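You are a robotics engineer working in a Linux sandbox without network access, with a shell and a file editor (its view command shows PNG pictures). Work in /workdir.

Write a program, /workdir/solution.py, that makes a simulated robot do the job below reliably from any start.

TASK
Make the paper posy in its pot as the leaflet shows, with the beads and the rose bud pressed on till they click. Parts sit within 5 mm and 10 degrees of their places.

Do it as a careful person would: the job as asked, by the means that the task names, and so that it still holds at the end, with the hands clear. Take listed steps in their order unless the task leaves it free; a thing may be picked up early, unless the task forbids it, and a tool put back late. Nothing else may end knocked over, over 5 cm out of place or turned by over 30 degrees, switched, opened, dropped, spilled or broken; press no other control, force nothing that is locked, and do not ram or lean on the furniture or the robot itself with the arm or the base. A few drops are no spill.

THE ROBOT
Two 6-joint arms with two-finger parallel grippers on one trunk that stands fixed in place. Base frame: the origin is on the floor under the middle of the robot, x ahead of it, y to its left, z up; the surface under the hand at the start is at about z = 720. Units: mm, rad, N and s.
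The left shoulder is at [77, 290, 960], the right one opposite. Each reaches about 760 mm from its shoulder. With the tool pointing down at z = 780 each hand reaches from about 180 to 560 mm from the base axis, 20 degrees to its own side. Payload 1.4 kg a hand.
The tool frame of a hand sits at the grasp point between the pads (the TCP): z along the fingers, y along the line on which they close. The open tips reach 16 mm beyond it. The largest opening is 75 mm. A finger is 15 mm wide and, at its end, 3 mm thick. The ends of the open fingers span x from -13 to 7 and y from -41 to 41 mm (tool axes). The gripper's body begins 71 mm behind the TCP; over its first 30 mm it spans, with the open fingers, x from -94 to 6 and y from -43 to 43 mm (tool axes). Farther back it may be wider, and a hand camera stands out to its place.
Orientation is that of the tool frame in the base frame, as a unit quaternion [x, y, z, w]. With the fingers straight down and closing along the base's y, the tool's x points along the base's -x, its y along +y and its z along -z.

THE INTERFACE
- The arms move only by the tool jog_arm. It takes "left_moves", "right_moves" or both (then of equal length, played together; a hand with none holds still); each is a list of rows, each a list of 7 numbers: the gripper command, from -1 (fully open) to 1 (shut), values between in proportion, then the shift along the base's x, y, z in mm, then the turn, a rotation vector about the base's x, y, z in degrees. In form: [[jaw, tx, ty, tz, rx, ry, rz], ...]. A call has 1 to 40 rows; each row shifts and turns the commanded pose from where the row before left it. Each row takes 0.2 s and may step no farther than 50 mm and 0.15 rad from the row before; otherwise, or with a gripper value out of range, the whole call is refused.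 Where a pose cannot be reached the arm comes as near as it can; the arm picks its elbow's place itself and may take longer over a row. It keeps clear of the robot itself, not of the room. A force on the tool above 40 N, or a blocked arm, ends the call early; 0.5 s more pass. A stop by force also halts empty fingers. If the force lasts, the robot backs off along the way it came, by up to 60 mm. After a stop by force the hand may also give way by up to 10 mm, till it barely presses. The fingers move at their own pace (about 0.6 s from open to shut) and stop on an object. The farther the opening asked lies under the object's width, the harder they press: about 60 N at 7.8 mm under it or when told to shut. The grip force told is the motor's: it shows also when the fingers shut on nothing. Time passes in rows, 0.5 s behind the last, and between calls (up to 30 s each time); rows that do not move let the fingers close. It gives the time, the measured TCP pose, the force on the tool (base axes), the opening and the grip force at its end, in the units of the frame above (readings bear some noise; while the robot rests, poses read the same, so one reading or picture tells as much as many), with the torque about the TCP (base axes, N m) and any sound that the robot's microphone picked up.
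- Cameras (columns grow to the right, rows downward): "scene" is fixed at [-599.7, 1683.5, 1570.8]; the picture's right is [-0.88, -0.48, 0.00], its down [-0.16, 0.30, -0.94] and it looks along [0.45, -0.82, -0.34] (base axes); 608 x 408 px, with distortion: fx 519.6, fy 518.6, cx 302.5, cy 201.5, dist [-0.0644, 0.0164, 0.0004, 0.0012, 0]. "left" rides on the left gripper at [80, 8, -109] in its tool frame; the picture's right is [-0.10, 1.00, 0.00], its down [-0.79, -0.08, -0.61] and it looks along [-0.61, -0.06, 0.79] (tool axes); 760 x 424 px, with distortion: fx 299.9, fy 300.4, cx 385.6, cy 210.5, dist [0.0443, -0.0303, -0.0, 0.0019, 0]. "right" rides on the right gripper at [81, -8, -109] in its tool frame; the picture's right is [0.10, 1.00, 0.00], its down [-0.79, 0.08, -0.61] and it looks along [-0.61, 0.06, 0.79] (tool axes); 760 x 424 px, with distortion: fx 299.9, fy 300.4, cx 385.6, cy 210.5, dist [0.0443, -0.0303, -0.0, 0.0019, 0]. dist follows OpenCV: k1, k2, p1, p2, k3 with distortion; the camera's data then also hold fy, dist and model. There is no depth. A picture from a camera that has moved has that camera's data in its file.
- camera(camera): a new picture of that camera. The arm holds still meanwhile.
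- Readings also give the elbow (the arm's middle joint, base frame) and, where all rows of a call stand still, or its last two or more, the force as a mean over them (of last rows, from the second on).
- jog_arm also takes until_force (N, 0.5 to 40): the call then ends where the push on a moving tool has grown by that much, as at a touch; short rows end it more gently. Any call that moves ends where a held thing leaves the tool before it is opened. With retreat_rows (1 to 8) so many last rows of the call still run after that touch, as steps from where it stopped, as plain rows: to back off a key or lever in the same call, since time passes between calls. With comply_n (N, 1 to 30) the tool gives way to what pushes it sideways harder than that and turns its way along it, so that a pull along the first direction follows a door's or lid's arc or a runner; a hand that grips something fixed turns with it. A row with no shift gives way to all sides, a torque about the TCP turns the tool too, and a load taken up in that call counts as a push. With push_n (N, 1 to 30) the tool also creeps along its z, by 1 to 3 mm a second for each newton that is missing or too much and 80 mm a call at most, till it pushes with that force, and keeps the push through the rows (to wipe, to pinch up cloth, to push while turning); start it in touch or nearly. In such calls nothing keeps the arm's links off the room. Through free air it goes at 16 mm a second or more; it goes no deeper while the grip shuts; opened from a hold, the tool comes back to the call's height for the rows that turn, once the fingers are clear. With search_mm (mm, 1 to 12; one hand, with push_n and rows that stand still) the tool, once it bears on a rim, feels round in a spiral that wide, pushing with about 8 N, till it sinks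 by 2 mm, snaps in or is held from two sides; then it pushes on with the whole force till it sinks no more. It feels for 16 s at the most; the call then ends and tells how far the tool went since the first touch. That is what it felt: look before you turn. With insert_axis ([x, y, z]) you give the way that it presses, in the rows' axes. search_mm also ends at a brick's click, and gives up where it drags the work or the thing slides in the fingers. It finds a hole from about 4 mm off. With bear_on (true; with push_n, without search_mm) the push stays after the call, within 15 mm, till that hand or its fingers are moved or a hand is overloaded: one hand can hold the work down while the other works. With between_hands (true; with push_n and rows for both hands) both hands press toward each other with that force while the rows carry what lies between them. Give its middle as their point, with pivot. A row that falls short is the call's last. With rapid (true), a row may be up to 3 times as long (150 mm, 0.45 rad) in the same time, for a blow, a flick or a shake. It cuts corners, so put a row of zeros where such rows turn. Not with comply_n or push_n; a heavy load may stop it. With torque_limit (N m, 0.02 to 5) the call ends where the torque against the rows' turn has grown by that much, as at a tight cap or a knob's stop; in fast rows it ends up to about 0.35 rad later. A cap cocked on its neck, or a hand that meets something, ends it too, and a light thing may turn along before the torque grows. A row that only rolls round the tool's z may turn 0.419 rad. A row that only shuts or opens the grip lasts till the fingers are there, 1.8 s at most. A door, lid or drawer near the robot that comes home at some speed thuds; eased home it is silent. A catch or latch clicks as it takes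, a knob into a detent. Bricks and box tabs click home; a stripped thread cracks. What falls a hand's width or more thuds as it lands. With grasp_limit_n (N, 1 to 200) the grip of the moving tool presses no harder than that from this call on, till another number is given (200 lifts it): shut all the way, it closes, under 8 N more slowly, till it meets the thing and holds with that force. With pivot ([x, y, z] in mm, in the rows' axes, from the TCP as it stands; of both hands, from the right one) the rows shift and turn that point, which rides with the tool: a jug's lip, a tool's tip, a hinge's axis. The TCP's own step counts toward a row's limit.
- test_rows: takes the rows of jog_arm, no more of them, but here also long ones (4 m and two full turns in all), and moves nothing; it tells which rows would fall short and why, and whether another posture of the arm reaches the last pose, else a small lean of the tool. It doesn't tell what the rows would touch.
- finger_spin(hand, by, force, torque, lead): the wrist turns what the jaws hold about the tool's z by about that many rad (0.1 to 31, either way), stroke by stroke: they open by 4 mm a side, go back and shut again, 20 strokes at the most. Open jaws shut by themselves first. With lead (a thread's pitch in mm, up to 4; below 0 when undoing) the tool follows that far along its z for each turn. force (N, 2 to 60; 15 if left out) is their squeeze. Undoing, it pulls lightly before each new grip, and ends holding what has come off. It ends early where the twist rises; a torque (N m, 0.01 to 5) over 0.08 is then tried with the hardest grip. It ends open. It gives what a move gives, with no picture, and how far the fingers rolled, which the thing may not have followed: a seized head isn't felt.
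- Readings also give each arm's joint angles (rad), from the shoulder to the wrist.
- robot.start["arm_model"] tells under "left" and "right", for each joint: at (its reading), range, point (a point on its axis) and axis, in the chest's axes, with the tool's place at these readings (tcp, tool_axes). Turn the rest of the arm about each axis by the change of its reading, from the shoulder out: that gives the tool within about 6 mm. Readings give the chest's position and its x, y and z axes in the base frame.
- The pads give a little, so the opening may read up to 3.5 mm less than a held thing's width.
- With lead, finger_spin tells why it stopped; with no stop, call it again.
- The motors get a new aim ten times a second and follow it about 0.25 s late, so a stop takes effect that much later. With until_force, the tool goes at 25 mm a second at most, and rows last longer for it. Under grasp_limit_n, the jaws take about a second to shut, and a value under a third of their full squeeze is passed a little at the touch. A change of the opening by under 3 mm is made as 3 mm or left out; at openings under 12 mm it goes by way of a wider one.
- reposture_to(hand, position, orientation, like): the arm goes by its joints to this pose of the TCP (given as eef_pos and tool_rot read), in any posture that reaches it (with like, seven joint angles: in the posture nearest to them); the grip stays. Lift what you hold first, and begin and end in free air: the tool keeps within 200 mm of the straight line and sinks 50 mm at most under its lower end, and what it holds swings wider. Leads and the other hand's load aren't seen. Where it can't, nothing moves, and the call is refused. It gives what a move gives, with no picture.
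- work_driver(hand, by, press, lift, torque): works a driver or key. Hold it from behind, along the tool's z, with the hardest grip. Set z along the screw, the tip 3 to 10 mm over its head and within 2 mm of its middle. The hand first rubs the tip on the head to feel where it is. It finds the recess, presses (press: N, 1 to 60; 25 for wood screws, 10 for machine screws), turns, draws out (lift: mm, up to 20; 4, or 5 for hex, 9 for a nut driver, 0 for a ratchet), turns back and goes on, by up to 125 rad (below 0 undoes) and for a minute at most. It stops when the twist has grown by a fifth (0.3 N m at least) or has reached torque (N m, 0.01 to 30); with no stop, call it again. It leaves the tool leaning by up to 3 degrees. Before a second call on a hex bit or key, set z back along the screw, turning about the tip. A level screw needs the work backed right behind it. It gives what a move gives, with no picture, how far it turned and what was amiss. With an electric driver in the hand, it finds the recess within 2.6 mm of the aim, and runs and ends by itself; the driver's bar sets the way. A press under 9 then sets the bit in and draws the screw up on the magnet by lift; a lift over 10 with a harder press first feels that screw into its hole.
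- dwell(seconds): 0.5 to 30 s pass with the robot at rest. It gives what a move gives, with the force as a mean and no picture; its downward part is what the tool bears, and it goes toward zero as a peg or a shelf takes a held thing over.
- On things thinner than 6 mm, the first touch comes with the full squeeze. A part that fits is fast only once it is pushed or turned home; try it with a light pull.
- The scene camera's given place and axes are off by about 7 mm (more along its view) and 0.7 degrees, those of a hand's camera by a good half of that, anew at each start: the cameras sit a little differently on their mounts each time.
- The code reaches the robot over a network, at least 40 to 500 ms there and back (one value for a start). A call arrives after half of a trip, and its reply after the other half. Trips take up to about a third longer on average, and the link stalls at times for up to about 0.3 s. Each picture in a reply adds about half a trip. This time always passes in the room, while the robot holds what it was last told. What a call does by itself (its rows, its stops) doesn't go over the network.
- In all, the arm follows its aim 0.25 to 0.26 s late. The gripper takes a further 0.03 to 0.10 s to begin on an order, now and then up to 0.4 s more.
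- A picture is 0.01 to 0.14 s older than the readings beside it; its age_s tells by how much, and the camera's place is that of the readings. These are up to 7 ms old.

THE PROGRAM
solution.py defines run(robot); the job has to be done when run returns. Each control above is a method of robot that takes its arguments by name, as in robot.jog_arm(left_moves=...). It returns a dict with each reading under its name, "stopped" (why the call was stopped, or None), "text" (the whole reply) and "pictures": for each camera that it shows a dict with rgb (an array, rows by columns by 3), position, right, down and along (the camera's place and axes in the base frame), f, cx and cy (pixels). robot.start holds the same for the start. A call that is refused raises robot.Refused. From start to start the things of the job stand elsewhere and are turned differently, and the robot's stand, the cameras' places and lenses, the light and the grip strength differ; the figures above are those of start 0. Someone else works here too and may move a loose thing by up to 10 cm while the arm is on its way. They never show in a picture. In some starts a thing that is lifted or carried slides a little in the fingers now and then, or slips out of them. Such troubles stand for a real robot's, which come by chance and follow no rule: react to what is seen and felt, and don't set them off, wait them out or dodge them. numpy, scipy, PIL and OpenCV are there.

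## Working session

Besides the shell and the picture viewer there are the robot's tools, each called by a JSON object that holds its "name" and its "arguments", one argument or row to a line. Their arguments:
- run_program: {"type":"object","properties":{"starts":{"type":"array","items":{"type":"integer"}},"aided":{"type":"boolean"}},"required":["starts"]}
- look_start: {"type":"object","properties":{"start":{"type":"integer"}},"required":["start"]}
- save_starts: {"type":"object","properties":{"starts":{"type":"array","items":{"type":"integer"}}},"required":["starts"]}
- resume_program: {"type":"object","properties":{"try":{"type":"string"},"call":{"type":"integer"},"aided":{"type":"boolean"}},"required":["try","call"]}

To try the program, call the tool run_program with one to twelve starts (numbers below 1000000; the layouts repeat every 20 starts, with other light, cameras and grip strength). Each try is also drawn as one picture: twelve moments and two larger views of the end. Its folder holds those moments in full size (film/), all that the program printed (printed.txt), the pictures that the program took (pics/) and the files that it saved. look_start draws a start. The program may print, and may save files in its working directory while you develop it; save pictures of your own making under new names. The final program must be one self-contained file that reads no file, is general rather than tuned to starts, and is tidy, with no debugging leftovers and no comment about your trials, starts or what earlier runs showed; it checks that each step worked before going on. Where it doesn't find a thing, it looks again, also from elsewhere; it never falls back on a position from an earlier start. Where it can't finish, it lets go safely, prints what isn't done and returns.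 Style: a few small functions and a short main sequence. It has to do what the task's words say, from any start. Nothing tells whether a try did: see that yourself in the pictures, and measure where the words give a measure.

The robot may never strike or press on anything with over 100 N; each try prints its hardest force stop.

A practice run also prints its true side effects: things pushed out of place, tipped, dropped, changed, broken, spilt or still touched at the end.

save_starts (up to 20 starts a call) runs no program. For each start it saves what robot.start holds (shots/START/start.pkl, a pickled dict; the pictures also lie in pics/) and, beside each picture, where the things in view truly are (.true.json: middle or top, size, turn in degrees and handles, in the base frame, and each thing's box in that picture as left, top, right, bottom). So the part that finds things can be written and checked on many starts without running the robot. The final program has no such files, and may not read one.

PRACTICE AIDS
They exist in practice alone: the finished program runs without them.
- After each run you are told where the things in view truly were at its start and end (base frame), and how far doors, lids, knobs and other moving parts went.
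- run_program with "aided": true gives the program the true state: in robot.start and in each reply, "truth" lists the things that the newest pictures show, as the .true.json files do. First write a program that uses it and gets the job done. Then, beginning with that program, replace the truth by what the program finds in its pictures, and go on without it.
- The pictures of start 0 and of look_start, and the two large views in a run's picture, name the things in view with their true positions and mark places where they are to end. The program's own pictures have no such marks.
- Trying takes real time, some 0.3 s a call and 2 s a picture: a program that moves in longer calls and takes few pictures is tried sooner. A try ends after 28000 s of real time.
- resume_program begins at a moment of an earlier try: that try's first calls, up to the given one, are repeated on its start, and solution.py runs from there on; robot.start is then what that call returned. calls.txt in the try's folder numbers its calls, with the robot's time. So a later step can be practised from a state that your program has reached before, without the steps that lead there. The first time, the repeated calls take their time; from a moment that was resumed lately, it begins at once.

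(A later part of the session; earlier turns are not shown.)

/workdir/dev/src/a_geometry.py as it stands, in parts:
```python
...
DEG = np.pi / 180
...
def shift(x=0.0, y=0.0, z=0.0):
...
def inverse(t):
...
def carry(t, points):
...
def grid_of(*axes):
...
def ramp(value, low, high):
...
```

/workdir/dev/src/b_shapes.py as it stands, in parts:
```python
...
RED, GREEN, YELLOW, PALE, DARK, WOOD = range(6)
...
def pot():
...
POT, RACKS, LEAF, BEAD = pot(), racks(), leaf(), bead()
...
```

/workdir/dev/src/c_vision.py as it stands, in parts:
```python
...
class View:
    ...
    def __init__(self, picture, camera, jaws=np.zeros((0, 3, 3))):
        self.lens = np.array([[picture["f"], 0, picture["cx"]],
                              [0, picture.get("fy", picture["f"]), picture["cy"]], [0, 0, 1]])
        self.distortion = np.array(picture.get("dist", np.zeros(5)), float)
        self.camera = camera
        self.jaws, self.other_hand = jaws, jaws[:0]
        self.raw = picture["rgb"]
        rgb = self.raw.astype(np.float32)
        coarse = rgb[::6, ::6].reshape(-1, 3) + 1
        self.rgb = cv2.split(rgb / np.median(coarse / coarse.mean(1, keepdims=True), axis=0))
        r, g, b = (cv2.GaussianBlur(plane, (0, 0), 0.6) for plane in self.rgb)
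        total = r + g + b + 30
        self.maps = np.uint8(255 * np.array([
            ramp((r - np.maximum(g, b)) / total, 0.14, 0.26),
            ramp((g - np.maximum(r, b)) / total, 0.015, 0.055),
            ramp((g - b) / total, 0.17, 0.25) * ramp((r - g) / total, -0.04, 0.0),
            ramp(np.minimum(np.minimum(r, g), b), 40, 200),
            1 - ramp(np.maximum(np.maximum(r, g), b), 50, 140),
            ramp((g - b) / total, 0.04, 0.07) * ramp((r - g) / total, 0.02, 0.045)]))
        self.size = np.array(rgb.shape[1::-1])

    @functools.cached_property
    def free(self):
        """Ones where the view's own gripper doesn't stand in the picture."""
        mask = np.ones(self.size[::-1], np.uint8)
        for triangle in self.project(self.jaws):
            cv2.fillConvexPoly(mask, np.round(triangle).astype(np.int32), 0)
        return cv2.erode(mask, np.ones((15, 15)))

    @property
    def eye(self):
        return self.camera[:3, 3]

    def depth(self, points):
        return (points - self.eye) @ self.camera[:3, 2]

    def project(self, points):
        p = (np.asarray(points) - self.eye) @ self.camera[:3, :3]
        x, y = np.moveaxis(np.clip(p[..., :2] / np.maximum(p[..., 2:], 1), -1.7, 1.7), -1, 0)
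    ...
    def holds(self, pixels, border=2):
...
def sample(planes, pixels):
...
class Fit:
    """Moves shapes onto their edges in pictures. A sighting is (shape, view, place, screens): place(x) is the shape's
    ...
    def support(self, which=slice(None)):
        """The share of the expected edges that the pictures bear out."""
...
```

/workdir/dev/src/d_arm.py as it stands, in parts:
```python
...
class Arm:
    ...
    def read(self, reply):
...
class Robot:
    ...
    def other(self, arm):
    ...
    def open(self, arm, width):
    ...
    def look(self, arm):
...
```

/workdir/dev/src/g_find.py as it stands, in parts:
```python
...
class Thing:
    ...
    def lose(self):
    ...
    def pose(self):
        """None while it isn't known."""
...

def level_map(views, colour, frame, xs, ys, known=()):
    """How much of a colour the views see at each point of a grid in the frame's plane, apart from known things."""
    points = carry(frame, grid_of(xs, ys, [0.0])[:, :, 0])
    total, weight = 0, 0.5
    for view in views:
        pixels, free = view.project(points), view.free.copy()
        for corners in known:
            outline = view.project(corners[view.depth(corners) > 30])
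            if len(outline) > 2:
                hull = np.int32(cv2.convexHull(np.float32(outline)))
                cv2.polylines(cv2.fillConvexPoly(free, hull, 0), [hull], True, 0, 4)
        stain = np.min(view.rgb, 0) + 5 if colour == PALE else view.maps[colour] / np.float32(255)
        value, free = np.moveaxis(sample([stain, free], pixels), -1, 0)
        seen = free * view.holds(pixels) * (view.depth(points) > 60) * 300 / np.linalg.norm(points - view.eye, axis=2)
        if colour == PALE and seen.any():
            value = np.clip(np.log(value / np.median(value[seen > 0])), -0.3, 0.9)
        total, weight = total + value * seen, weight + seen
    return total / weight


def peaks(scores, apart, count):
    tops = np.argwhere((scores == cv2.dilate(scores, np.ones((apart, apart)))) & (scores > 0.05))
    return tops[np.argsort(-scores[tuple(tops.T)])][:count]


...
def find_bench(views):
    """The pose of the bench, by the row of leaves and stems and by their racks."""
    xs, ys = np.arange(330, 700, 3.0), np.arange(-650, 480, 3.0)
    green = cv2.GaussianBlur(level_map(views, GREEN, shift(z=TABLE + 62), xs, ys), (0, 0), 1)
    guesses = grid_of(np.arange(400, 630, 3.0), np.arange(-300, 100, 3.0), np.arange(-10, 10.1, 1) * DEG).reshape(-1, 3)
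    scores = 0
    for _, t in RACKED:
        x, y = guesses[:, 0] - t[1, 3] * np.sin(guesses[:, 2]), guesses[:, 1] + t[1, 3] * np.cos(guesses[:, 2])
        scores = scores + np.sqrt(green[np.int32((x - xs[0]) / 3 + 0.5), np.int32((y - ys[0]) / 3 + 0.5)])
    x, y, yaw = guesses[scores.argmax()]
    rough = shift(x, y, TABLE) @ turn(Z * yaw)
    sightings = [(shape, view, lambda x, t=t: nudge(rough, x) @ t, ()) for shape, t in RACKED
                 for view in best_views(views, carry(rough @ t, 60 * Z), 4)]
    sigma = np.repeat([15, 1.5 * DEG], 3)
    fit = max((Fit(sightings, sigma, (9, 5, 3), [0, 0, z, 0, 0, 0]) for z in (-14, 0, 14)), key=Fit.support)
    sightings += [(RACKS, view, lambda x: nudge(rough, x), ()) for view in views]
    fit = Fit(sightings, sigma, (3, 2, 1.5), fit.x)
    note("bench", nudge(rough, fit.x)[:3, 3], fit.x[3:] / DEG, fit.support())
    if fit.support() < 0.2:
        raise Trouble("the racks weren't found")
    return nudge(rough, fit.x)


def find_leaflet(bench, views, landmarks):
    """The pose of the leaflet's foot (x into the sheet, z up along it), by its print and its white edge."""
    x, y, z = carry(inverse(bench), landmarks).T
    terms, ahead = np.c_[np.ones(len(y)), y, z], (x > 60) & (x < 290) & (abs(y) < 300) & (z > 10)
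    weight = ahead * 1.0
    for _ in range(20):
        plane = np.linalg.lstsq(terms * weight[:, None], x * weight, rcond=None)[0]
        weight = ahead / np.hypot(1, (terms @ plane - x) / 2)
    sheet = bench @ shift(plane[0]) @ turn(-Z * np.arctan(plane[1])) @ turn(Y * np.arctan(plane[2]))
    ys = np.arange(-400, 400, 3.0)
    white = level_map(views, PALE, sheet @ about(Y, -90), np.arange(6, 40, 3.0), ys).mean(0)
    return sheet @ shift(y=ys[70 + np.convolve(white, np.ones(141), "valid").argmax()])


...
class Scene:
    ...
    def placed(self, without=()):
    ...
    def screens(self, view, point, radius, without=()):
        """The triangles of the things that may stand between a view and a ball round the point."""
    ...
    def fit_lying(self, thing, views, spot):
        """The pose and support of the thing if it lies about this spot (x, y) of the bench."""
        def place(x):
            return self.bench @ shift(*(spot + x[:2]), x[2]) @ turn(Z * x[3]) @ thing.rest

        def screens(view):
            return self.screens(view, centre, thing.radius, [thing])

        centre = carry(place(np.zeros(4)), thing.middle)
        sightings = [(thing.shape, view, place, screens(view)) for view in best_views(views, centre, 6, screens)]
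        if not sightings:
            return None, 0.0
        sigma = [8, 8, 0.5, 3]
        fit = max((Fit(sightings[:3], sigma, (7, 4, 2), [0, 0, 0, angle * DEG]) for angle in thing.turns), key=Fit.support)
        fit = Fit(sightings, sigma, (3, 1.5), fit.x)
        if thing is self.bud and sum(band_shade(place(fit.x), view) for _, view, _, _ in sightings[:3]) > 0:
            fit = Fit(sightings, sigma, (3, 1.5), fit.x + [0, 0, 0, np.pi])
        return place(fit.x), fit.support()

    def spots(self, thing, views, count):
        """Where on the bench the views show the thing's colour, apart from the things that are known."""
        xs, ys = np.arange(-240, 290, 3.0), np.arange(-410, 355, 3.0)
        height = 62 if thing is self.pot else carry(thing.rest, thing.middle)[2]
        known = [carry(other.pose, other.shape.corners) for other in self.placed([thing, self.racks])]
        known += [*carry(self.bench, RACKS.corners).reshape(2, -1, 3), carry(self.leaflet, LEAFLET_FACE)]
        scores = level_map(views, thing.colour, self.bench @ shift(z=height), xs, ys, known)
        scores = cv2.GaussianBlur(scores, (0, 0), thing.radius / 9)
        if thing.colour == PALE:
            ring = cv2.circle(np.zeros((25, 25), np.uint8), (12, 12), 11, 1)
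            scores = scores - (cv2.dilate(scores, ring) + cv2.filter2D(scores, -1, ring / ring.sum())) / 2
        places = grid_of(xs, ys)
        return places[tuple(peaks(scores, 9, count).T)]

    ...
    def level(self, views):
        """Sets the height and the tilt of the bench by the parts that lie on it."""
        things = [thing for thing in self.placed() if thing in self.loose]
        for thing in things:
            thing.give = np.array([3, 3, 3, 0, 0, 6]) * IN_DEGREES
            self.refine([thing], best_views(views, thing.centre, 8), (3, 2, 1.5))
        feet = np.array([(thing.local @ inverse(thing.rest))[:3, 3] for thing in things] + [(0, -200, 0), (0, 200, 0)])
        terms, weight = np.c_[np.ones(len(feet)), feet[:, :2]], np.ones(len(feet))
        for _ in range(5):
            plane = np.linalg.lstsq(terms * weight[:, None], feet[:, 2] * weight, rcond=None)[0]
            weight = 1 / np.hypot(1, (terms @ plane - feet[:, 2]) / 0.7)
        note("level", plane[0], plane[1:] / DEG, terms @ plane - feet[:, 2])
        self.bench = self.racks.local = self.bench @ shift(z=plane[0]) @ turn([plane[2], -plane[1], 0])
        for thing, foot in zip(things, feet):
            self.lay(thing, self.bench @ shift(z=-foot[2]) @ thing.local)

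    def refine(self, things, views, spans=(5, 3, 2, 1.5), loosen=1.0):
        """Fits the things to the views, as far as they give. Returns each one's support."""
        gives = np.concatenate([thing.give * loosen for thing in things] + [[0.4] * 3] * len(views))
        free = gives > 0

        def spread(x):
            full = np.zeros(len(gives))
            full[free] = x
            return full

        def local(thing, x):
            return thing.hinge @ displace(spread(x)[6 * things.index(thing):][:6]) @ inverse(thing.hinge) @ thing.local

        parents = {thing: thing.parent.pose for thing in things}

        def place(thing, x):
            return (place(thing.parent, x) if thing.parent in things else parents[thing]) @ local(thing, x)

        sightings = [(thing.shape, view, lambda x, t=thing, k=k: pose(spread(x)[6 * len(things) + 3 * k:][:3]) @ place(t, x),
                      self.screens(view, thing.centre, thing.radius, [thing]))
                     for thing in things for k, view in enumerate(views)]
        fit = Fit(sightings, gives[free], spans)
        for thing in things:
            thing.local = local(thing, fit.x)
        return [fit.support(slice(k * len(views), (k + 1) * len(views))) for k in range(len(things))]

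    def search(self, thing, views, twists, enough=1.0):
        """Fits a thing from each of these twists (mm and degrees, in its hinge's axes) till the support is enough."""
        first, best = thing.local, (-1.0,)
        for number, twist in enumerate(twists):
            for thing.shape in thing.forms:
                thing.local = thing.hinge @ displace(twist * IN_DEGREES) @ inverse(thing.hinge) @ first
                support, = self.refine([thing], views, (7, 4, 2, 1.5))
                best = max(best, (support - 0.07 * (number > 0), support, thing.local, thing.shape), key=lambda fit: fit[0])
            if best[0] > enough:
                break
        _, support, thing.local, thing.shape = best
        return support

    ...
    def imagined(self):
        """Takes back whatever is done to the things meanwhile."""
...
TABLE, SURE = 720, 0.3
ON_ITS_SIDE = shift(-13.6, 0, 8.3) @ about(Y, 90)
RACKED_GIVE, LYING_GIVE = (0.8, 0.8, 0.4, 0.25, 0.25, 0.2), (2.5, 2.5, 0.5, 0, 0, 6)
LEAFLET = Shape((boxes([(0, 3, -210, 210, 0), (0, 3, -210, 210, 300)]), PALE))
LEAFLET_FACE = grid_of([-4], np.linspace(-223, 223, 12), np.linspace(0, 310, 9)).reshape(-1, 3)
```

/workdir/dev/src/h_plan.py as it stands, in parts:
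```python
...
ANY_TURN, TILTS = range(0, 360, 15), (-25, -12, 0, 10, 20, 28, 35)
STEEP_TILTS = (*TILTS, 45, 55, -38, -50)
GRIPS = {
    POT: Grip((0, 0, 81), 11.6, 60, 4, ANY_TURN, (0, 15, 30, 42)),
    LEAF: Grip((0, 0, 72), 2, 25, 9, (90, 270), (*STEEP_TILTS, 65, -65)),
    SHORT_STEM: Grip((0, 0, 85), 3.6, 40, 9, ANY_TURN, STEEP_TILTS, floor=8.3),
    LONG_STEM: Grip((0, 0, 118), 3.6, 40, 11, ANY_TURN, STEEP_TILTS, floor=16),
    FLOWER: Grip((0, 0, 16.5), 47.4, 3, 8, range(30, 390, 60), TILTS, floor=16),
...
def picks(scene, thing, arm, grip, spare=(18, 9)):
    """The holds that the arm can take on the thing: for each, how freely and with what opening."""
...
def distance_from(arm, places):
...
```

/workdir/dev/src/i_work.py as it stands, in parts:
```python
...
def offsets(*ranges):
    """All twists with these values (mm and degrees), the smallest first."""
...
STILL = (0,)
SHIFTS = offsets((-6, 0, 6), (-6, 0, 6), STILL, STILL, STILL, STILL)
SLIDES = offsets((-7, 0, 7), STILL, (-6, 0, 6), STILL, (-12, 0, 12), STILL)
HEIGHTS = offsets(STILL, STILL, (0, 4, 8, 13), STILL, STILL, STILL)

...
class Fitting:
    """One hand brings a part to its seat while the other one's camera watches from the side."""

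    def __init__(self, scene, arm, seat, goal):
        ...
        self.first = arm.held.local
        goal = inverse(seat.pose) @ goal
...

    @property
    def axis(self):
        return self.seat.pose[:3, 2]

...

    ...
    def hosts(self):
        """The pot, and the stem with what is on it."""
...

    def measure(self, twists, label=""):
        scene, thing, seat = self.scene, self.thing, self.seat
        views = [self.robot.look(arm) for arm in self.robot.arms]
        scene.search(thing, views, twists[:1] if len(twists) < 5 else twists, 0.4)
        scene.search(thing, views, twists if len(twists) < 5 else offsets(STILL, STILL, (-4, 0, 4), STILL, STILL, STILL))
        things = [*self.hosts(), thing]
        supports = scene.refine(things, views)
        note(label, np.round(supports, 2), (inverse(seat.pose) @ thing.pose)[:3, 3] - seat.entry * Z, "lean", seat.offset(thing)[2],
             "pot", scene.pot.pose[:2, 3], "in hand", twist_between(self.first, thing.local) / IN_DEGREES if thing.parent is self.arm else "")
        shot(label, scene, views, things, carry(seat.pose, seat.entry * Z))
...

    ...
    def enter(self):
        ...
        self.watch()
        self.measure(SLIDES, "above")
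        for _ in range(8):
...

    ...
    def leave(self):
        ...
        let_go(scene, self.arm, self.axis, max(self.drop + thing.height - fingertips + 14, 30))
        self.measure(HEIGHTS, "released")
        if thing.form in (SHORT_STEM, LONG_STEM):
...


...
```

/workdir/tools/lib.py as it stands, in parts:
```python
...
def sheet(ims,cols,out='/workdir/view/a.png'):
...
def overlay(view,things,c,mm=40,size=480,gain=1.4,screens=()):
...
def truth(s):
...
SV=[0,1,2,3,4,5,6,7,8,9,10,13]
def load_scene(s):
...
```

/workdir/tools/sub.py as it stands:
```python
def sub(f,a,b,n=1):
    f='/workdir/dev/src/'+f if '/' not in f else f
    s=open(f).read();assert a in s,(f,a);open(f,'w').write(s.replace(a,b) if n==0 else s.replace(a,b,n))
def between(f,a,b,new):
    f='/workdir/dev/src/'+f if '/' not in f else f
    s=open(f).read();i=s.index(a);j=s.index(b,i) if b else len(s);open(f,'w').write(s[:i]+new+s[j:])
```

```bash
cd /workdir && export OMP_NUM_THREADS=1 OPENBLAS_NUM_THREADS=1 && awk '/330 ===== fit leaf/{f=1} f' runs/018_start7/log.txt | head -34 | cut -c1-170; head -30 runs/018_start8/log.txt | cut -c1-150; python3 tools/show.py 018_start7 28,29,30,31,54,55 45 300 1 6
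```

```text
 330 ===== fit leaf left 14.01 tilt 65.0 drop 1.0
 343 seen leaf 0.73 [ 0.15 -0.27 -0.23  0.02 -0.54 -0.09]
[27] 346 close leaf 0.64 [ 0.22 -0.31 -0.08  0.03 -0.24 -0.08]
[28] 353 gripped 1.02 1.6 [0.28 0.44 0.7 ]
 356 lifted 1.6
 368 watch pot 0.45 [-0.37 -0.14  1.03  0.   -0.    0.04]
[29] 368 above [0.45 0.62] [ 1.11 -0.11 18.86] lean 0.15 pot [372.52 -84.08] in hand [-0.85  0.49 -0.4   0.02 -0.33  0.21]
[30] 370 near [0.43 0.63] [ 0.34 -0.21  2.53] lean 0.18 pot [372.41 -84.13] in hand [-0.34  0.7  -0.58  0.04 -0.2   0.22]
[31] 373   hover 0.51
 374   advanced [ 0.06  0.48 -0.56] [1.  0.4 0.5]
 378   rubbed [ 0.08  0.77 -1.31] [-0.4  1.2  2.6]
 380   advanced [-0.16 -0.81 -0.63] [1.1 1.3 2. ]
 384   rubbed [ 0.04 -0.53 -1.  ] [ 2.7 -0.8  1.2]
 385   advanced [-0.2  -1.   -0.65] [-1.7  1.7 -0.1]
 385 fed [0.42 0.64] [-0.52 -1.33 -0.36] lean 0.75 pot [372.77 -84.13] in hand [-1.08  0.51 -0.38 -0.01 -0.34  0.13]
[32] 389 near [0.43 0.62] [-0.04  0.61  1.04] lean 0.24 pot [372.48 -84.22] in hand [ 0.18  0.48 -0.02  0.12 -0.25  0.24]
[33] 395   hover 0.15
 397   advanced [-0.85 -1.03 -1.15] [0.7 0.2 0.8]
 401   rubbed [-0.46 -0.11 -1.72] [1.2 1.1 2.2]
 402   advanced [-0.62 -0.51 -1.3 ] [-0.7  2.4  0.9]
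 406   rubbed [-0.85  0.24 -2.1 ] [0.4 0.5 1.8]
 408   advanced [-1.87 -0.48 -4.73] [ 1.5 -0.8  0.5]
 409   advanced [-1.86 -0.01 -8.4 ] [-1.   0.8  0.6]
 409 fed [0.4 0.6] [-2.39  0.27 -7.61] lean 0.06 pot [372.96 -84.08] in hand [-0.83  0.23 -0.65 -0.03 -0.16  0.12]
[34] 414 near [0.43 0.63] [0.98 0.   3.71] lean 0.08 pot [372.5  -84.44] in hand [-0.57  0.52 -0.16  0.02 -0.04  0.2 ]
[35] 419   hover 0.3
 420   advanced [-1.53 -0.1  -1.33] [1.6 0.7 1.5]
 424   rubbed [ -1.48  10.1  -18.38] [ 0.4 -0.1 -0.1]
 427   advanced [ -1.62   0.27 -20.16] [ 0.8 -0.2  0.6]
 428   advanced [ -1.3   -0.87 -19.46] [-1.5  0.9  1.3]
 428 fed [0.37 0.58] [ -2.6   -0.69 -19.55] lean 0.07 pot [373.15 -84.23] in hand [-0.64 -0.03 -0.17  0.14  0.04  0.12]
[36] 433 near [0.43 0.62] [0.44 0.54 1.66] lean 0.13 pot [372.5  -84.56] in hand [-0.16  0.45 -0.25  0.07 -0.1   0.19]
[37] 438   hover 0.31
 440   advanced [-0.4  -0.15 -0.91] [ 1.1  1.  -0.3]
  90 calibrated 720 3319 0.25 [0.02 0.02 0.01 0.02 0.02 0.02]
  90 bench [498.77 -79.78 715.58] [-0.09 -0.04  0.24] 0.3
  90 pot [ 512. -103.] 0.47
  90 large cup [349.  54.] 0.63
  90 middle cup [372. -99.] 0.56
  90 small cup [ 392. -258.] 0.66
  90 bud [ 494. -430.] 0.85
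  90 calyx [402. 165.] 0.54
  90 star flower [ 448. -338.] 0.51
  90 star flower [ 358. -370.] 0.53
  90 star flower [ 305. -488.] 0.11
  90 bead [ 334. -262.] 0.72
  90 bead [554.  26.] 0.57
  90 bead [553.  78.] 0.67
 112 star flower [ 305. -488.] 0.11
 125 star flower [ 305. -488.] 0.11
 132 star flower [ 305. -488.] 0.11
 139 star flower [ 305. -488.] 0.11
 148 star flower [ 305. -488.] 0.11
 161 star flower [ 305. -488.] 0.11
 167 star flower [ 305. -488.] 0.11
 178 star flower [ 305. -488.] 0.11
 187 star flower [ 305. -488.] 0.11
 201 star flower [788.  94.] 0.17
 215 star flower [788.  94.] 0.17
 221 star flower [788.  94.] 0.17
 230 star flower [788.  94.] 0.17
 244 star flower [788.  94.] 0.17
 250 star flower [788.  94.] 0.17
 264 star flower [788.  94.] 0.17
```

View /workdir/view/a.png

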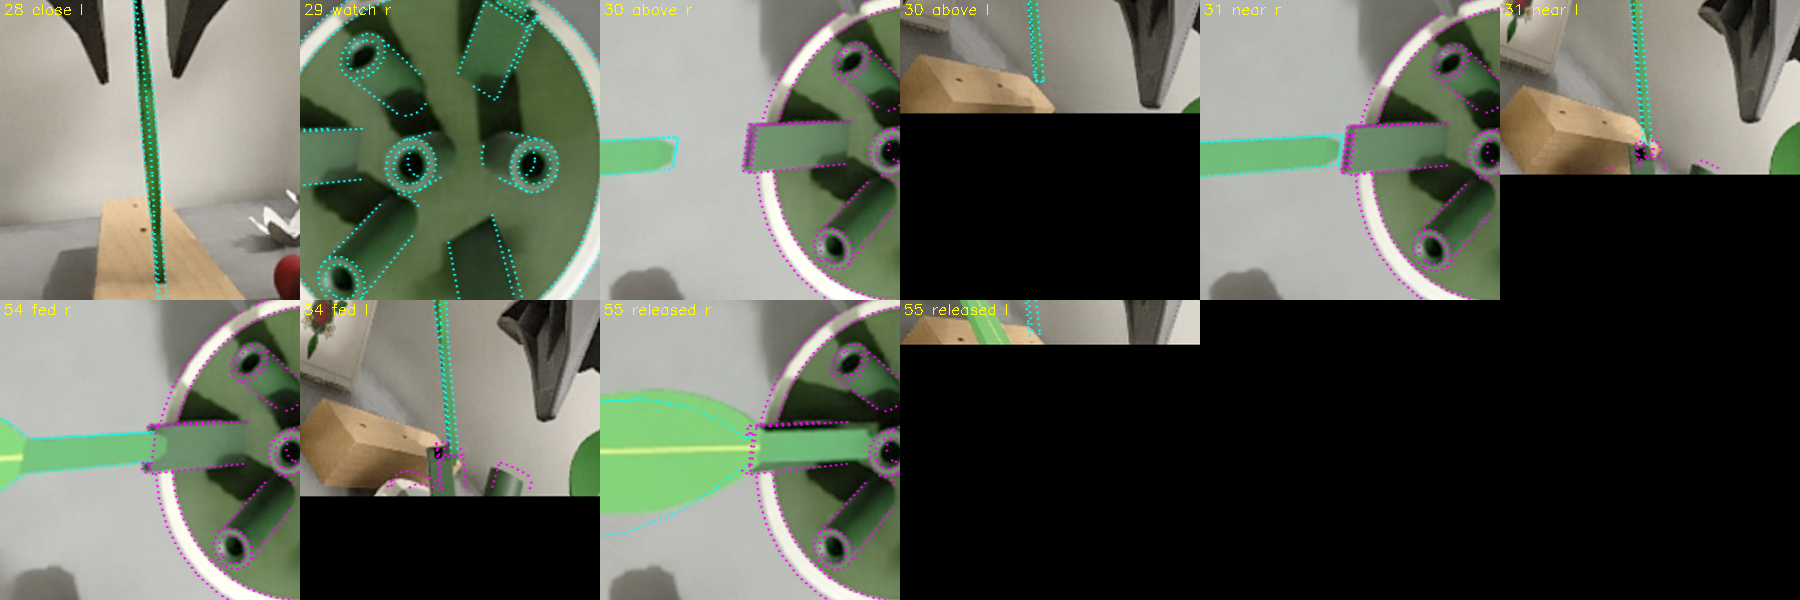

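```bash
cd /workdir && export OMP_NUM_THREADS=1 OPENBLAS_NUM_THREADS=1; ls runs/018_start8/pics | tail -36 | tr '\n' ' '; cat > /tmp/v8.py <<'E'
exec(open('/workdir/tools/lib.py').read())
ims=[]
for s,c in ((8,(545,-363)),(3,(461,-523))):
    robot,views,sc=load_scene(s);T=truth(s);ls=[x for x in T if x['name']=='long stem'][0];org=np.array([ls['centre'][0],ls['centre'][1]-125,720])
    p=carry(sc.bench,np.r_[c,728]-org);print(np.r_[c,728]-org,p,(inverse(sc.bench)@sc.leaflet)[:3,3])
    vs=[v for v in sorted(views,key=lambda v:np.linalg.norm(v.eye-p)) if v.holds(v.project(p),5) and v.depth(p)>50][:6]
    ims+=[overlay(v,[],p,80,260) for v in vs]
    th=sc.flowers[2];print(sc.spots(th,views,7),sc.fit_lying(th,views,(np.r_[c,728]-org)[:2])[1])
sheet(ims,6)
E
python3 /tmp/v8.py
```

```text
065_left.json 065_left.png 072_right.json 072_right.png 076_right.json 076_right.png 079_right.json 079_right.png 083_right.json 083_right.png 088_left.json 088_left.png 092_left.json 092_left.png 097_right.json 097_right.png 101_right.json 101_right.png 106_left.json 106_left.png 111_right.json 111_right.png 114_right.json 114_right.png 118_right.json 118_right.png 123_left.json 123_left.png 126_left.json 126_left.png 131_right.json 131_right.png 134_right.json 134_right.png 139_left.json 139_left.png [  55. -290.    8.] [ 549.68 -370.1   724.16] [95.82 43.98  0.  ]
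[[  66.  127.]
 [  66. -113.]
 [ 249.  250.]
 [-189. -410.]
 [-189. -164.]
 [  36.  325.]
 [-150.  259.]] 0.25640181047167326
[ -29. -350.    8.] [ 455.25 -522.67  726.49] [92.53 40.96  0.  ]
[[ 246.  250.]
 [  63.  133.]
 [-171. -302.]
 [  60. -116.]
 [-186.   55.]
 [  57. -242.]
 [-189.  244.]] 0.5006649913263338
```

View /workdir/view/a.png

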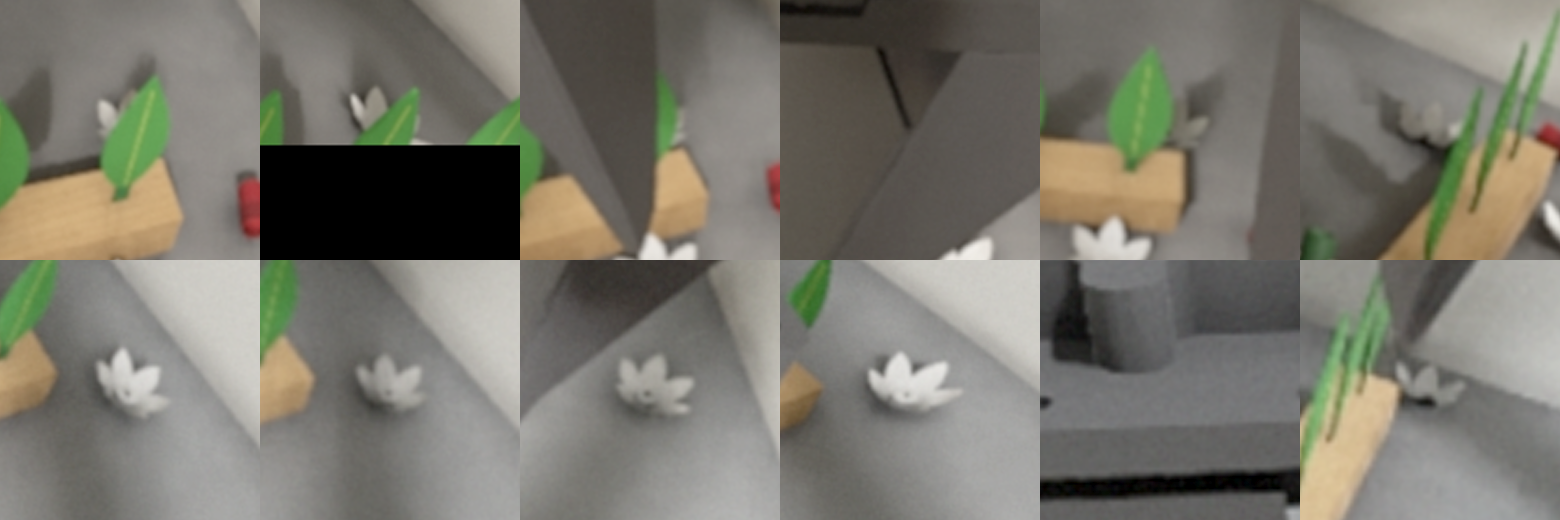

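```bash
cd /workdir && export OMP_NUM_THREADS=1 OPENBLAS_NUM_THREADS=1 && cat > /tmp/sp.py <<'E'
exec(open('/workdir/tools/lib.py').read())
def stain_of(view,mode):
    g=np.log(np.min(view.rgb,0)+15);G=lambda s:cv2.GaussianBlur(g,(0,0),s)
    neutral=1-cv2.dilate(view.maps[[RED,GREEN,YELLOW,WOOD]].max(0),np.ones((5,5)))/np.float32(255)
    if mode==0: e=abs(G(0.8)-G(2.0));return ramp(cv2.GaussianBlur(e,(0,0),2),0.008,0.05)*neutral
    if mode==1:
        e=np.sqrt(np.maximum(cv2.cornerMinEigenVal(G(0.8),9),0));return ramp(e,0.002,0.02)*neutral
    if mode==2:
        e=np.sqrt(np.maximum(cv2.cornerMinEigenVal(G(0.8),7),0));return np.log(1+e/0.004)/2*neutral
def lmap(views,frame,xs,ys,known,mode):
    points = carry(frame, grid_of(xs, ys, [0.0])[:, :, 0]);total, weight = 0, 0.5
    for view in views:
        pixels, free = view.project(points), view.free.copy()
        for corners in known:
            outline = view.project(corners[view.depth(corners) > 30])
            if len(outline) > 2:
                hull = np.int32(cv2.convexHull(np.float32(outline)))
                cv2.polylines(cv2.fillConvexPoly(free, hull, 0), [hull], True, 0, 4)
        if not hasattr(view,'st'): view.st={}
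        if mode not in view.st: view.st[mode]=np.float32(stain_of(view,mode))
        value, free = np.moveaxis(sample([view.st[mode], free], pixels), -1, 0)
        seen = free * view.holds(pixels) * (view.depth(points) > 60) * (300 / np.linalg.norm(points - view.eye, axis=2))**2
        total, weight = total + value * seen, weight + seen
    return total / weight
ims=[]
for s in SV:
    robot,views,sc=load_scene(s);T=truth(s);ls=[x for x in T if x['name']=='long stem'][0];org=np.array([ls['centre'][0],ls['centre'][1]-125,720])
    F=[(np.array(x['centre'])-org)[:2] for x in T if x['name']=='star flower']
    xs, ys = np.arange(-240, 290, 3.0), np.arange(-410, 355, 3.0)
    known = [carry(o.pose, o.shape.corners) for o in sc.placed([*sc.flowers, sc.racks])]
    known += [*carry(sc.bench, RACKS.corners).reshape(2, -1, 3), carry(sc.leaflet, LEAFLET_FACE)];out=[]
    for mode in (0,1,2):
        m=lmap(views,sc.bench@shift(z=9),xs,ys,known,mode);b=cv2.GaussianBlur(m,(0,0),3)
        P=grid_of(xs,ys)[tuple(peaks(b,9,40).T)]
        out.append([next((k for k,p in enumerate(P) if np.linalg.norm(p-f)<12),-1) for f in F])
        if s in(3,8): ims.append(cv2.resize(np.dstack([np.uint8(np.clip(m[::-1,::-1]*255,0,255))]*3),None,fx=2,fy=2))
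    print(s,out,np.round(F).tolist())
sheet(ims,3)
E
python3 /tmp/sp.py
```

```text
0 [[-1, 1, -1], [0, 1, 2], [-1, 1, -1]] [[-132.0, -208.0], [-162.0, -360.0], [-13.0, -341.0]]
1 [[-1, 0, -1], [-1, 1, -1], [-1, 0, -1]] [[92.0, -347.0], [-77.0, -351.0], [-168.0, -218.0]]
2 [[-1, 3, -1], [1, 2, 0], [-1, -1, -1]] [[-78.0, -139.0], [-93.0, -287.0], [-103.0, -56.0]]
3 [[-1, 0, -1], [1, 2, 0], [-1, 1, -1]] [[-29.0, -350.0], [-171.0, -292.0], [-159.0, -167.0]]
4 [[-1, -1, 2], [-1, 0, 1], [-1, -1, 0]] [[119.0, -263.0], [-104.0, -111.0], [-115.0, -304.0]]
5 [[-1, -1, 2], [0, -1, 1], [-1, -1, 2]] [[-109.0, 43.0], [-40.0, -335.0], [-154.0, -313.0]]
6 [[-1, -1, 1], [0, 1, 2], [-1, -1, -1]] [[-104.0, 167.0], [-89.0, -26.0], [-60.0, -272.0]]
7 [[-1, -1, 2], [0, 1, 2], [-1, -1, 2]] [[-163.0, -131.0], [-137.0, -27.0], [-134.0, -339.0]]
8 [[-1, -1, 2], [-1, 1, 0], [-1, -1, 2]] [[55.0, -290.0], [-137.0, -291.0], [-48.0, -258.0]]
9 [[-1, 0, -1], [1, 0, 2], [-1, -1, -1]] [[-168.0, 108.0], [10.0, -36.0], [-73.0, -197.0]]
10 [[-1, 0, -1], [0, 1, 2], [-1, 0, -1]] [[-22.0, -31.0], [-146.0, -36.0], [-183.0, -140.0]]
13 [[1, 0, 2], [0, 2, 1], [1, 0, 2]] [[-98.0, -280.0], [145.0, -301.0], [-191.0, -287.0]]
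```

View /workdir/view/a.png

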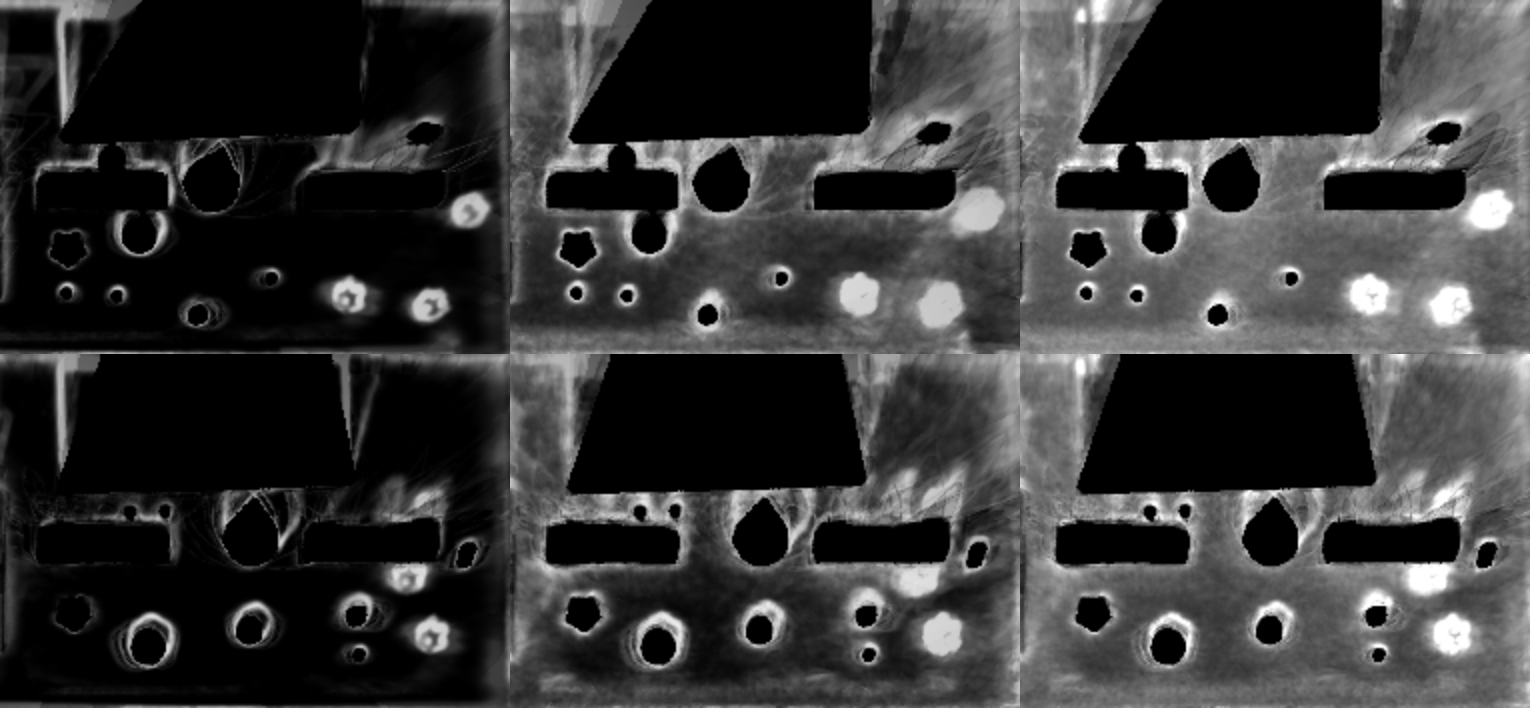

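```bash
cd /workdir && export OMP_NUM_THREADS=1 OPENBLAS_NUM_THREADS=1 && cat > /tmp/e4.py <<'E'
exec(open('/workdir/tools/sub.py').read())
sub('c_vision.py','''    @property
    def eye(self):''','''    @functools.cached_property
    def detail(self):
        """How much fine, colourless detail there is round each pixel: white paper shows by it even in the shade."""
        shade = np.log(np.min(self.rgb, 0) + 15)
        fine = abs(cv2.GaussianBlur(shade, (0, 0), 0.8) - cv2.GaussianBlur(shade, (0, 0), 2))
        coloured = cv2.dilate(self.maps[[RED, GREEN, YELLOW, WOOD]].max(0), np.ones((5, 5)))
        return np.uint8(ramp(cv2.GaussianBlur(fine, (0, 0), 2), 0.008, 0.05) * (255 - coloured))

    @property
    def eye(self):''')
between('g_find.py','def level_map(','def peaks(','''def level_map(views, stains, frame, xs, ys, known=()):
    """The mean of the stains, one for each view, at each point of a grid in the frame's plane, apart from known things."""
    points = carry(frame, grid_of(xs, ys, [0.0])[:, :, 0])
    total, weight = 0, 0.5
    for view, stain in zip(views, stains):
        pixels, free = view.project(points), view.free.copy()
        for corners in known:
            outline = view.project(corners[view.depth(corners) > 30])
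            if len(outline) > 2:
                hull = np.int32(cv2.convexHull(np.float32(outline)))
                cv2.polylines(cv2.fillConvexPoly(free, hull, 0), [hull], True, 0, 4)
        value, free = np.moveaxis(sample([stain, free], pixels), -1, 0)
        seen = free * view.holds(pixels) * (view.depth(points) > 60) * (300 / np.linalg.norm(points - view.eye, axis=2)) ** 2
        total, weight = total + value * seen / 255, weight + seen
    return total / weight


''')
sub('g_find.py','level_map(views, GREEN, shift(z=TABLE + 62), xs, ys)','level_map(views, [view.maps[GREEN] for view in views], shift(z=TABLE + 62), xs, ys)')
sub('g_find.py','level_map(views, PALE, sheet @','level_map(views, [view.maps[PALE] for view in views], sheet @')
between('g_find.py','        scores = level_map(views, thing.colour','        places = grid_of(xs, ys)','''        stains = [view.detail if thing.colour == PALE else view.maps[thing.colour] for view in views]
        scores = level_map(views, stains, self.bench @ shift(z=height), xs, ys, known)
        scores = cv2.GaussianBlur(scores, (0, 0), thing.radius / (5.5 if thing.colour == PALE else 9))
''')
sub('g_find.py','''        fit = max((Fit(sightings[:3], sigma, (7, 4, 2), [0, 0, 0, angle * DEG]) for angle in thing.turns), key=Fit.support)
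''','''        fit = max((Fit(sightings[:3], sigma, (7, 4, 2), [0, 0, 0, angle * DEG]) for angle in thing.turns), key=Fit.support)
        if 0.4 * SURE < fit.support() < 1.3 * SURE:
            fit = max((Fit(sightings[:3], sigma, (7, 4, 2), [x, y, 0, angle * DEG]) for angle in thing.turns
                       for x, y in ((0, 0), (9, 0), (-9, 0), (0, 9), (0, -9))), key=Fit.support)
''')
# alignment
sub('g_find.py','''    def search(self, thing''','''    def align(self, view, things):
        """Shifts a view so that it shows the things where they are held to be."""
        fit = Fit([(thing.shape, view, lambda x, t=thing.pose: pose(x) @ t, self.screens(view, thing.centre, thing.radius, [thing]))
                   for thing in things], [3, 3, 3], (7, 4, 2, 1.5))
        view.camera, view.jaws = pose(-fit.x) @ view.camera, view.jaws - fit.x
        return fit.x

    def search(self, thing''')
sub('g_find.py','''[[0.4] * 3] * len(views))''','''[[view.give] * 3 for view in views])''')
sub('g_find.py','''def refine(self, things, views, spans=(5, 3, 2, 1.5), loosen=1.0):''','''def refine(self, things, views, spans=(5, 3, 2, 1.5)):''')
sub('g_find.py','thing.give * loosen','thing.give')
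sub('c_vision.py','''        self.camera = camera
''','''        self.camera, self.give = camera, 0.4
''')
sub('g_find.py','''(2.5, 2.5, 0.5, 0, 0, 6)''','''(2.5, 2.5, 1, 0, 0, 6)''')
between('i_work.py','''        views = [self.robot.look(arm) for arm in self.robot.arms]''','''        things = [*self.hosts(), thing]''','''        views = own, side = self.robot.look(self.arm), self.robot.look(self.robot.other(self.arm))
        scene.refine([scene.pot], [own], (7, 4, 2))
        moved = scene.align(side, self.hosts())
        own.give, side.give = 0.3, 1.2
        scene.search(thing, views, twists, 0.4)
''')
sub('i_work.py','''"pot", scene.pot.pose[:2, 3],''','''"pot", scene.pot.pose[:3, 3], "side", moved,''')
sub('i_work.py','''SLIDES = offsets((-7, 0, 7), STILL, (-6, 0, 6), STILL, (-12, 0, 12), STILL)''','''SLIDES = offsets((-7, 0, 7), STILL, (-5, 0, 5), STILL, (-12, 0, 12), STILL)''')
sub('h_plan.py','''STEEP_TILTS = (*TILTS, 45, 55, -38, -50)
''','''STEEP_TILTS = (*TILTS, 42)
''')
sub('h_plan.py','(*STEEP_TILTS, 65, -65)','TILTS')
E
python3 /tmp/e4.py;  python3 /tmp/t7.py 0 1 2 3 4 5 6 7 8 9 10 13 2>&1 | sed 's/large.*calyx//' | paste - - - | cut -c1-220
```

```text
leaflet [100.62  14.  ]	0 10 bench 0.36 pot 0.49  0.62 star  0.56 star  0.53 star  0.52 bead 0.83 bead 0.89 bead 0.83 	     1.0 0.6 0.9 0.2 - 1.7 1.1 0.6 0.4 - 0.6 -
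leaflet [101.96  37.96]	1 10 bench 0.31 pot 0.48  0.58 star  0.53 star  0.50 star  0.57 bead 0.79 bead 0.85 bead 0.76 	     0.6 0.5 0.7 1.2 - 2.1 0.9 0.3 1.3 0.7 - -
leaflet [ 94.09 -21.93]	2 11 bench 0.28 pot 0.45  0.52 star  0.47 star  0.59 star  0.47 bead 0.62 bead 0.73 bead 0.57 	     1.6 0.6 0.6 0.7 - 2.5 2.5 2.0 2.5 - 1.4 -
leaflet [92.53 40.96]	3 16 bench 0.32 pot 0.45  0.55 star  0.46 star  0.54 star  0.47 bead 0.66 bead 0.66 bead 0.70 	     0.6 0.6 0.2 0.9 - 3.1 0.3 0.6 0.3 - - 0.6
leaflet [110.55   2.  ]	4 10 bench 0.30 pot 0.47  0.51 star  0.49 star  0.49 star  0.47 bead 0.78 bead 0.76 bead 0.74 	     1.0 0.5 0.3 1.9 - 1.9 0.8 1.0 0.8 - 0.8 -
leaflet [100.69  -1.  ]	5 11 bench 0.32 pot 0.49  0.57 star  0.64 star  0.55 star  0.53 bead 0.73 bead 0.77 bead 0.81 	     1.6 0.4 0.8 0.7 - 2.6 0.2 1.0 1.3 - - 1.0
leaflet [100.62  -1.  ]	6 11 bench 0.32 pot 0.49  0.52 star  0.54 star  0.58 star  0.60 bead 0.82 bead 0.81 bead 0.68 	     0.3 0.8 0.3 0.7 - 2.8 1.1 0.6 0.4 - 0.4 -
leaflet [ 88.5  -54.95]	7 10 bench 0.34 pot 0.49  0.57 star  0.63 star  0.64 star  0.65 bead 0.75 bead 0.79 bead 0.66 	     0.3 0.7 0.2 0.5 - 1.4 0.9 0.6 1.0 - - 0.1
leaflet [95.82 43.98]	8 11 bench 0.30 pot 0.47  0.53 star  0.54 star  0.51 star  0.42 bead 0.71 bead 0.62 bead 0.69 	     0.1 0.3 0.2 0.6 - 2.6 0.9 1.0 1.4 - - 0.9
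leaflet [99.18 20.  ]	9 10 bench 0.34 pot 0.45  0.57 star  0.63 star  0.51 star  0.61 bead 0.82 bead 0.80 bead 0.69 	     0.5 0.4 0.6 1.2 - 2.7 0.5 1.0 0.3 0.3 - -
leaflet [105.69  17.  ]	10 11 bench 0.28 pot 0.46  0.52 star  0.63 star  0.64 star  0.51 bead 0.74 bead 0.78 bead 0.84 	     2.1 0.2 0.3 1.6 - 1.4 1.8 0.6 1.8 - - 0.5
leaflet [103.78  19.99]	13 13 bench 0.35 pot 0.47  0.60 star  0.54 star  0.54 star  0.42 bead 0.82 bead 0.76 bead 0.76 	     0.6 0.5 0.6 0.6 - 2.3 0.7 1.5 1.3 - 1.2 -
```

```bash
cd /workdir && export OMP_NUM_THREADS=1 OPENBLAS_NUM_THREADS=1; cat > /tmp/e5.py <<'E'
exec(open('/workdir/tools/sub.py').read())
sub('i_work.py','''    def measure(self, twists, label=""):
''','''    def measure(self, label=""):
''')
sub('i_work.py','''        scene.search(thing, views, twists, 0.4)
''','''        if thing.parent is self.arm:
            scene.search(thing, views, SLIDES, 0.4)
        scene.search(thing, views, SLIPS if thing.parent is self.arm else HEIGHTS)
''')
sub('i_work.py','self.measure(SLIDES, ','self.measure(',0)
sub('i_work.py','self.measure(HEIGHTS, ','self.measure(',0)
sub('i_work.py','''HEIGHTS = offsets''','''SLIPS = offsets(STILL, STILL, (-4, 0, 4), STILL, STILL, STILL)
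HEIGHTS = offsets''')
E
python3 /tmp/e5.py; cat > /tmp/far.py <<'E'
exec(open('/workdir/tools/lib.py').read())
for s in range(20):
    T=truth(s);ls=[x for x in T if x['name']=='long stem'][0];org=np.array([ls['centre'][0],ls['centre'][1]-125]);o=[]
    for x in T:
        c=np.array(x['centre'][:2]);r=min(np.hypot(*(c-[60,300])),np.hypot(*(c-[60,-300])))
        if (r>540 or (c-org)[0]>20) and 'stem' not in x['name'] and 'leaf' not in x['name']: o.append(f"{x['name'][:12]} b{(c-org).astype(int).tolist()} r{r:.0f}")
    print(s,org,len(T),'; '.join(o))
for s in SV:
    robot,views,sc=load_scene(s);o=[]
    for th in sc.loose:
        with sc.imagined():
            for t in sc.leaves+sc.stems+([sc.long_stem] if th in sc.cups+[sc.bud,sc.calyx] else []): 
                if th is not sc.pot: t.lose()
            m=[max([-9,*picks(sc,th,a,GRIPS[th.form])[1]]) for a in robot.arms]
        if max(m)<9: o.append(f"{th.name} b{carry(inverse(sc.bench),th.centre)[:2].astype(int).tolist()} r{min(distance_from(a,th.centre) for a in robot.arms):.0f} m{max(m):.1f}")
    print(s,o)
E
python3 /tmp/far.py
```

```text
0 [ 490. -123.] 16 posy pot b[28, 46] r509; rose calyx b[123, 303] r566; small petal  b[34, -63] r478
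1 [ 490. -123.] 16 star flower b[92, -347] r549
2 [ 540. -173.] 16 middle petal b[185, 267] r696; small petal  b[151, -282] r650
3 [ 490. -173.] 16 middle petal b[49, 186] r558
4 [ 540. -173.] 16 star flower b[119, -263] r614; rose calyx b[154, 289] r660
5 [ 540. -173.] 16 rose calyx b[208, 270] r717; small petal  b[130, -317] r639
6 [ 490. -173.] 16 posy pot b[31, -2] r478; yellow bead b[62, 124] r552
7 [490. -73.] 16 large petal  b[104, 224] r554
8 [490. -73.] 16 star flower b[55, -290] r489; yellow bead b[53, 159] r528
9 [ 540. -173.] 16 posy pot b[101, -320] r612; middle petal b[51, 158] r603
10 [ 490. -123.] 16 posy pot b[145, -292] r586; small petal  b[54, -113] r488
11 [540. -73.] 16 
12 [490. -73.] 16 star flower b[175, -288] r608; small petal  b[35, -71] r490; yellow bead b[72, -196] r503
13 [ 490. -173.] 16 star flower b[145, -301] r601
14 [ 540. -123.] 16 rose calyx b[120, 270] r619
15 [490. -73.] 16 rose calyx b[133, 284] r570; small petal  b[38, -88] r488
16 [ 540. -173.] 16 star flower b[85, -270] r583; middle petal b[36, 323] r537
17 [540. -23.] 16 posy pot b[19, -37] r554; star flower b[90, -328] r572; rose calyx b[85, 282] r566; small petal  b[55, -181] r544
18 [ 540. -123.] 16 posy pot b[33, 17] r548; star flower b[95, -311] r590
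19 [ 540. -173.] 16 large petal  b[90, 305] r594; small petal  b[57, 140] r600
0 ['calyx b[124, 302] r561 m8.0', 'star flower b[-162, -360] r322 m8.9']
1 []
2 ['middle cup b[184, 267] r687 m-9.0', 'small cup b[150, -282] r634 m-9.0', 'bud b[-34, -361] r489 m-9.0', 'bead b[124, 326] r613 m-9.0']
3 ['bud b[91, -284] r539 m-9.0']
4 ['bud b[-157, -378] r403 m-9.0', 'calyx b[154, 287] r650 m-9.0', 'star flower b[118, -262] r606 m7.3', 'bead b[54, 144] r593 m-9.0']
5 ['small cup b[129, -316] r632 m8.6', 'calyx b[205, 271] r708 m-9.0', 'bead b[48, 140] r588 m-9.0']
6 ['bead b[115, 254] r578 m7.7', 'bead b[61, 123] r546 m8.3']
7 ['bead b[169, 303] r609 m7.3']
8 ['bud b[-12, -346] r439 m7.4', 'star flower b[-47, -258] r390 m8.8', 'bead b[54, 106] r565 m8.4', 'bead b[52, 159] r540 m8.4']
9 ['bud b[-38, -91] r430 m7.7', 'bead b[161, 303] r663 m-9.0']
10 []
13 ['bud b[-181, -371] r347 m-9.0', 'bead b[-123, 312] r353 m8.4', 'bead b[73, 318] r534 m-9.0']
```

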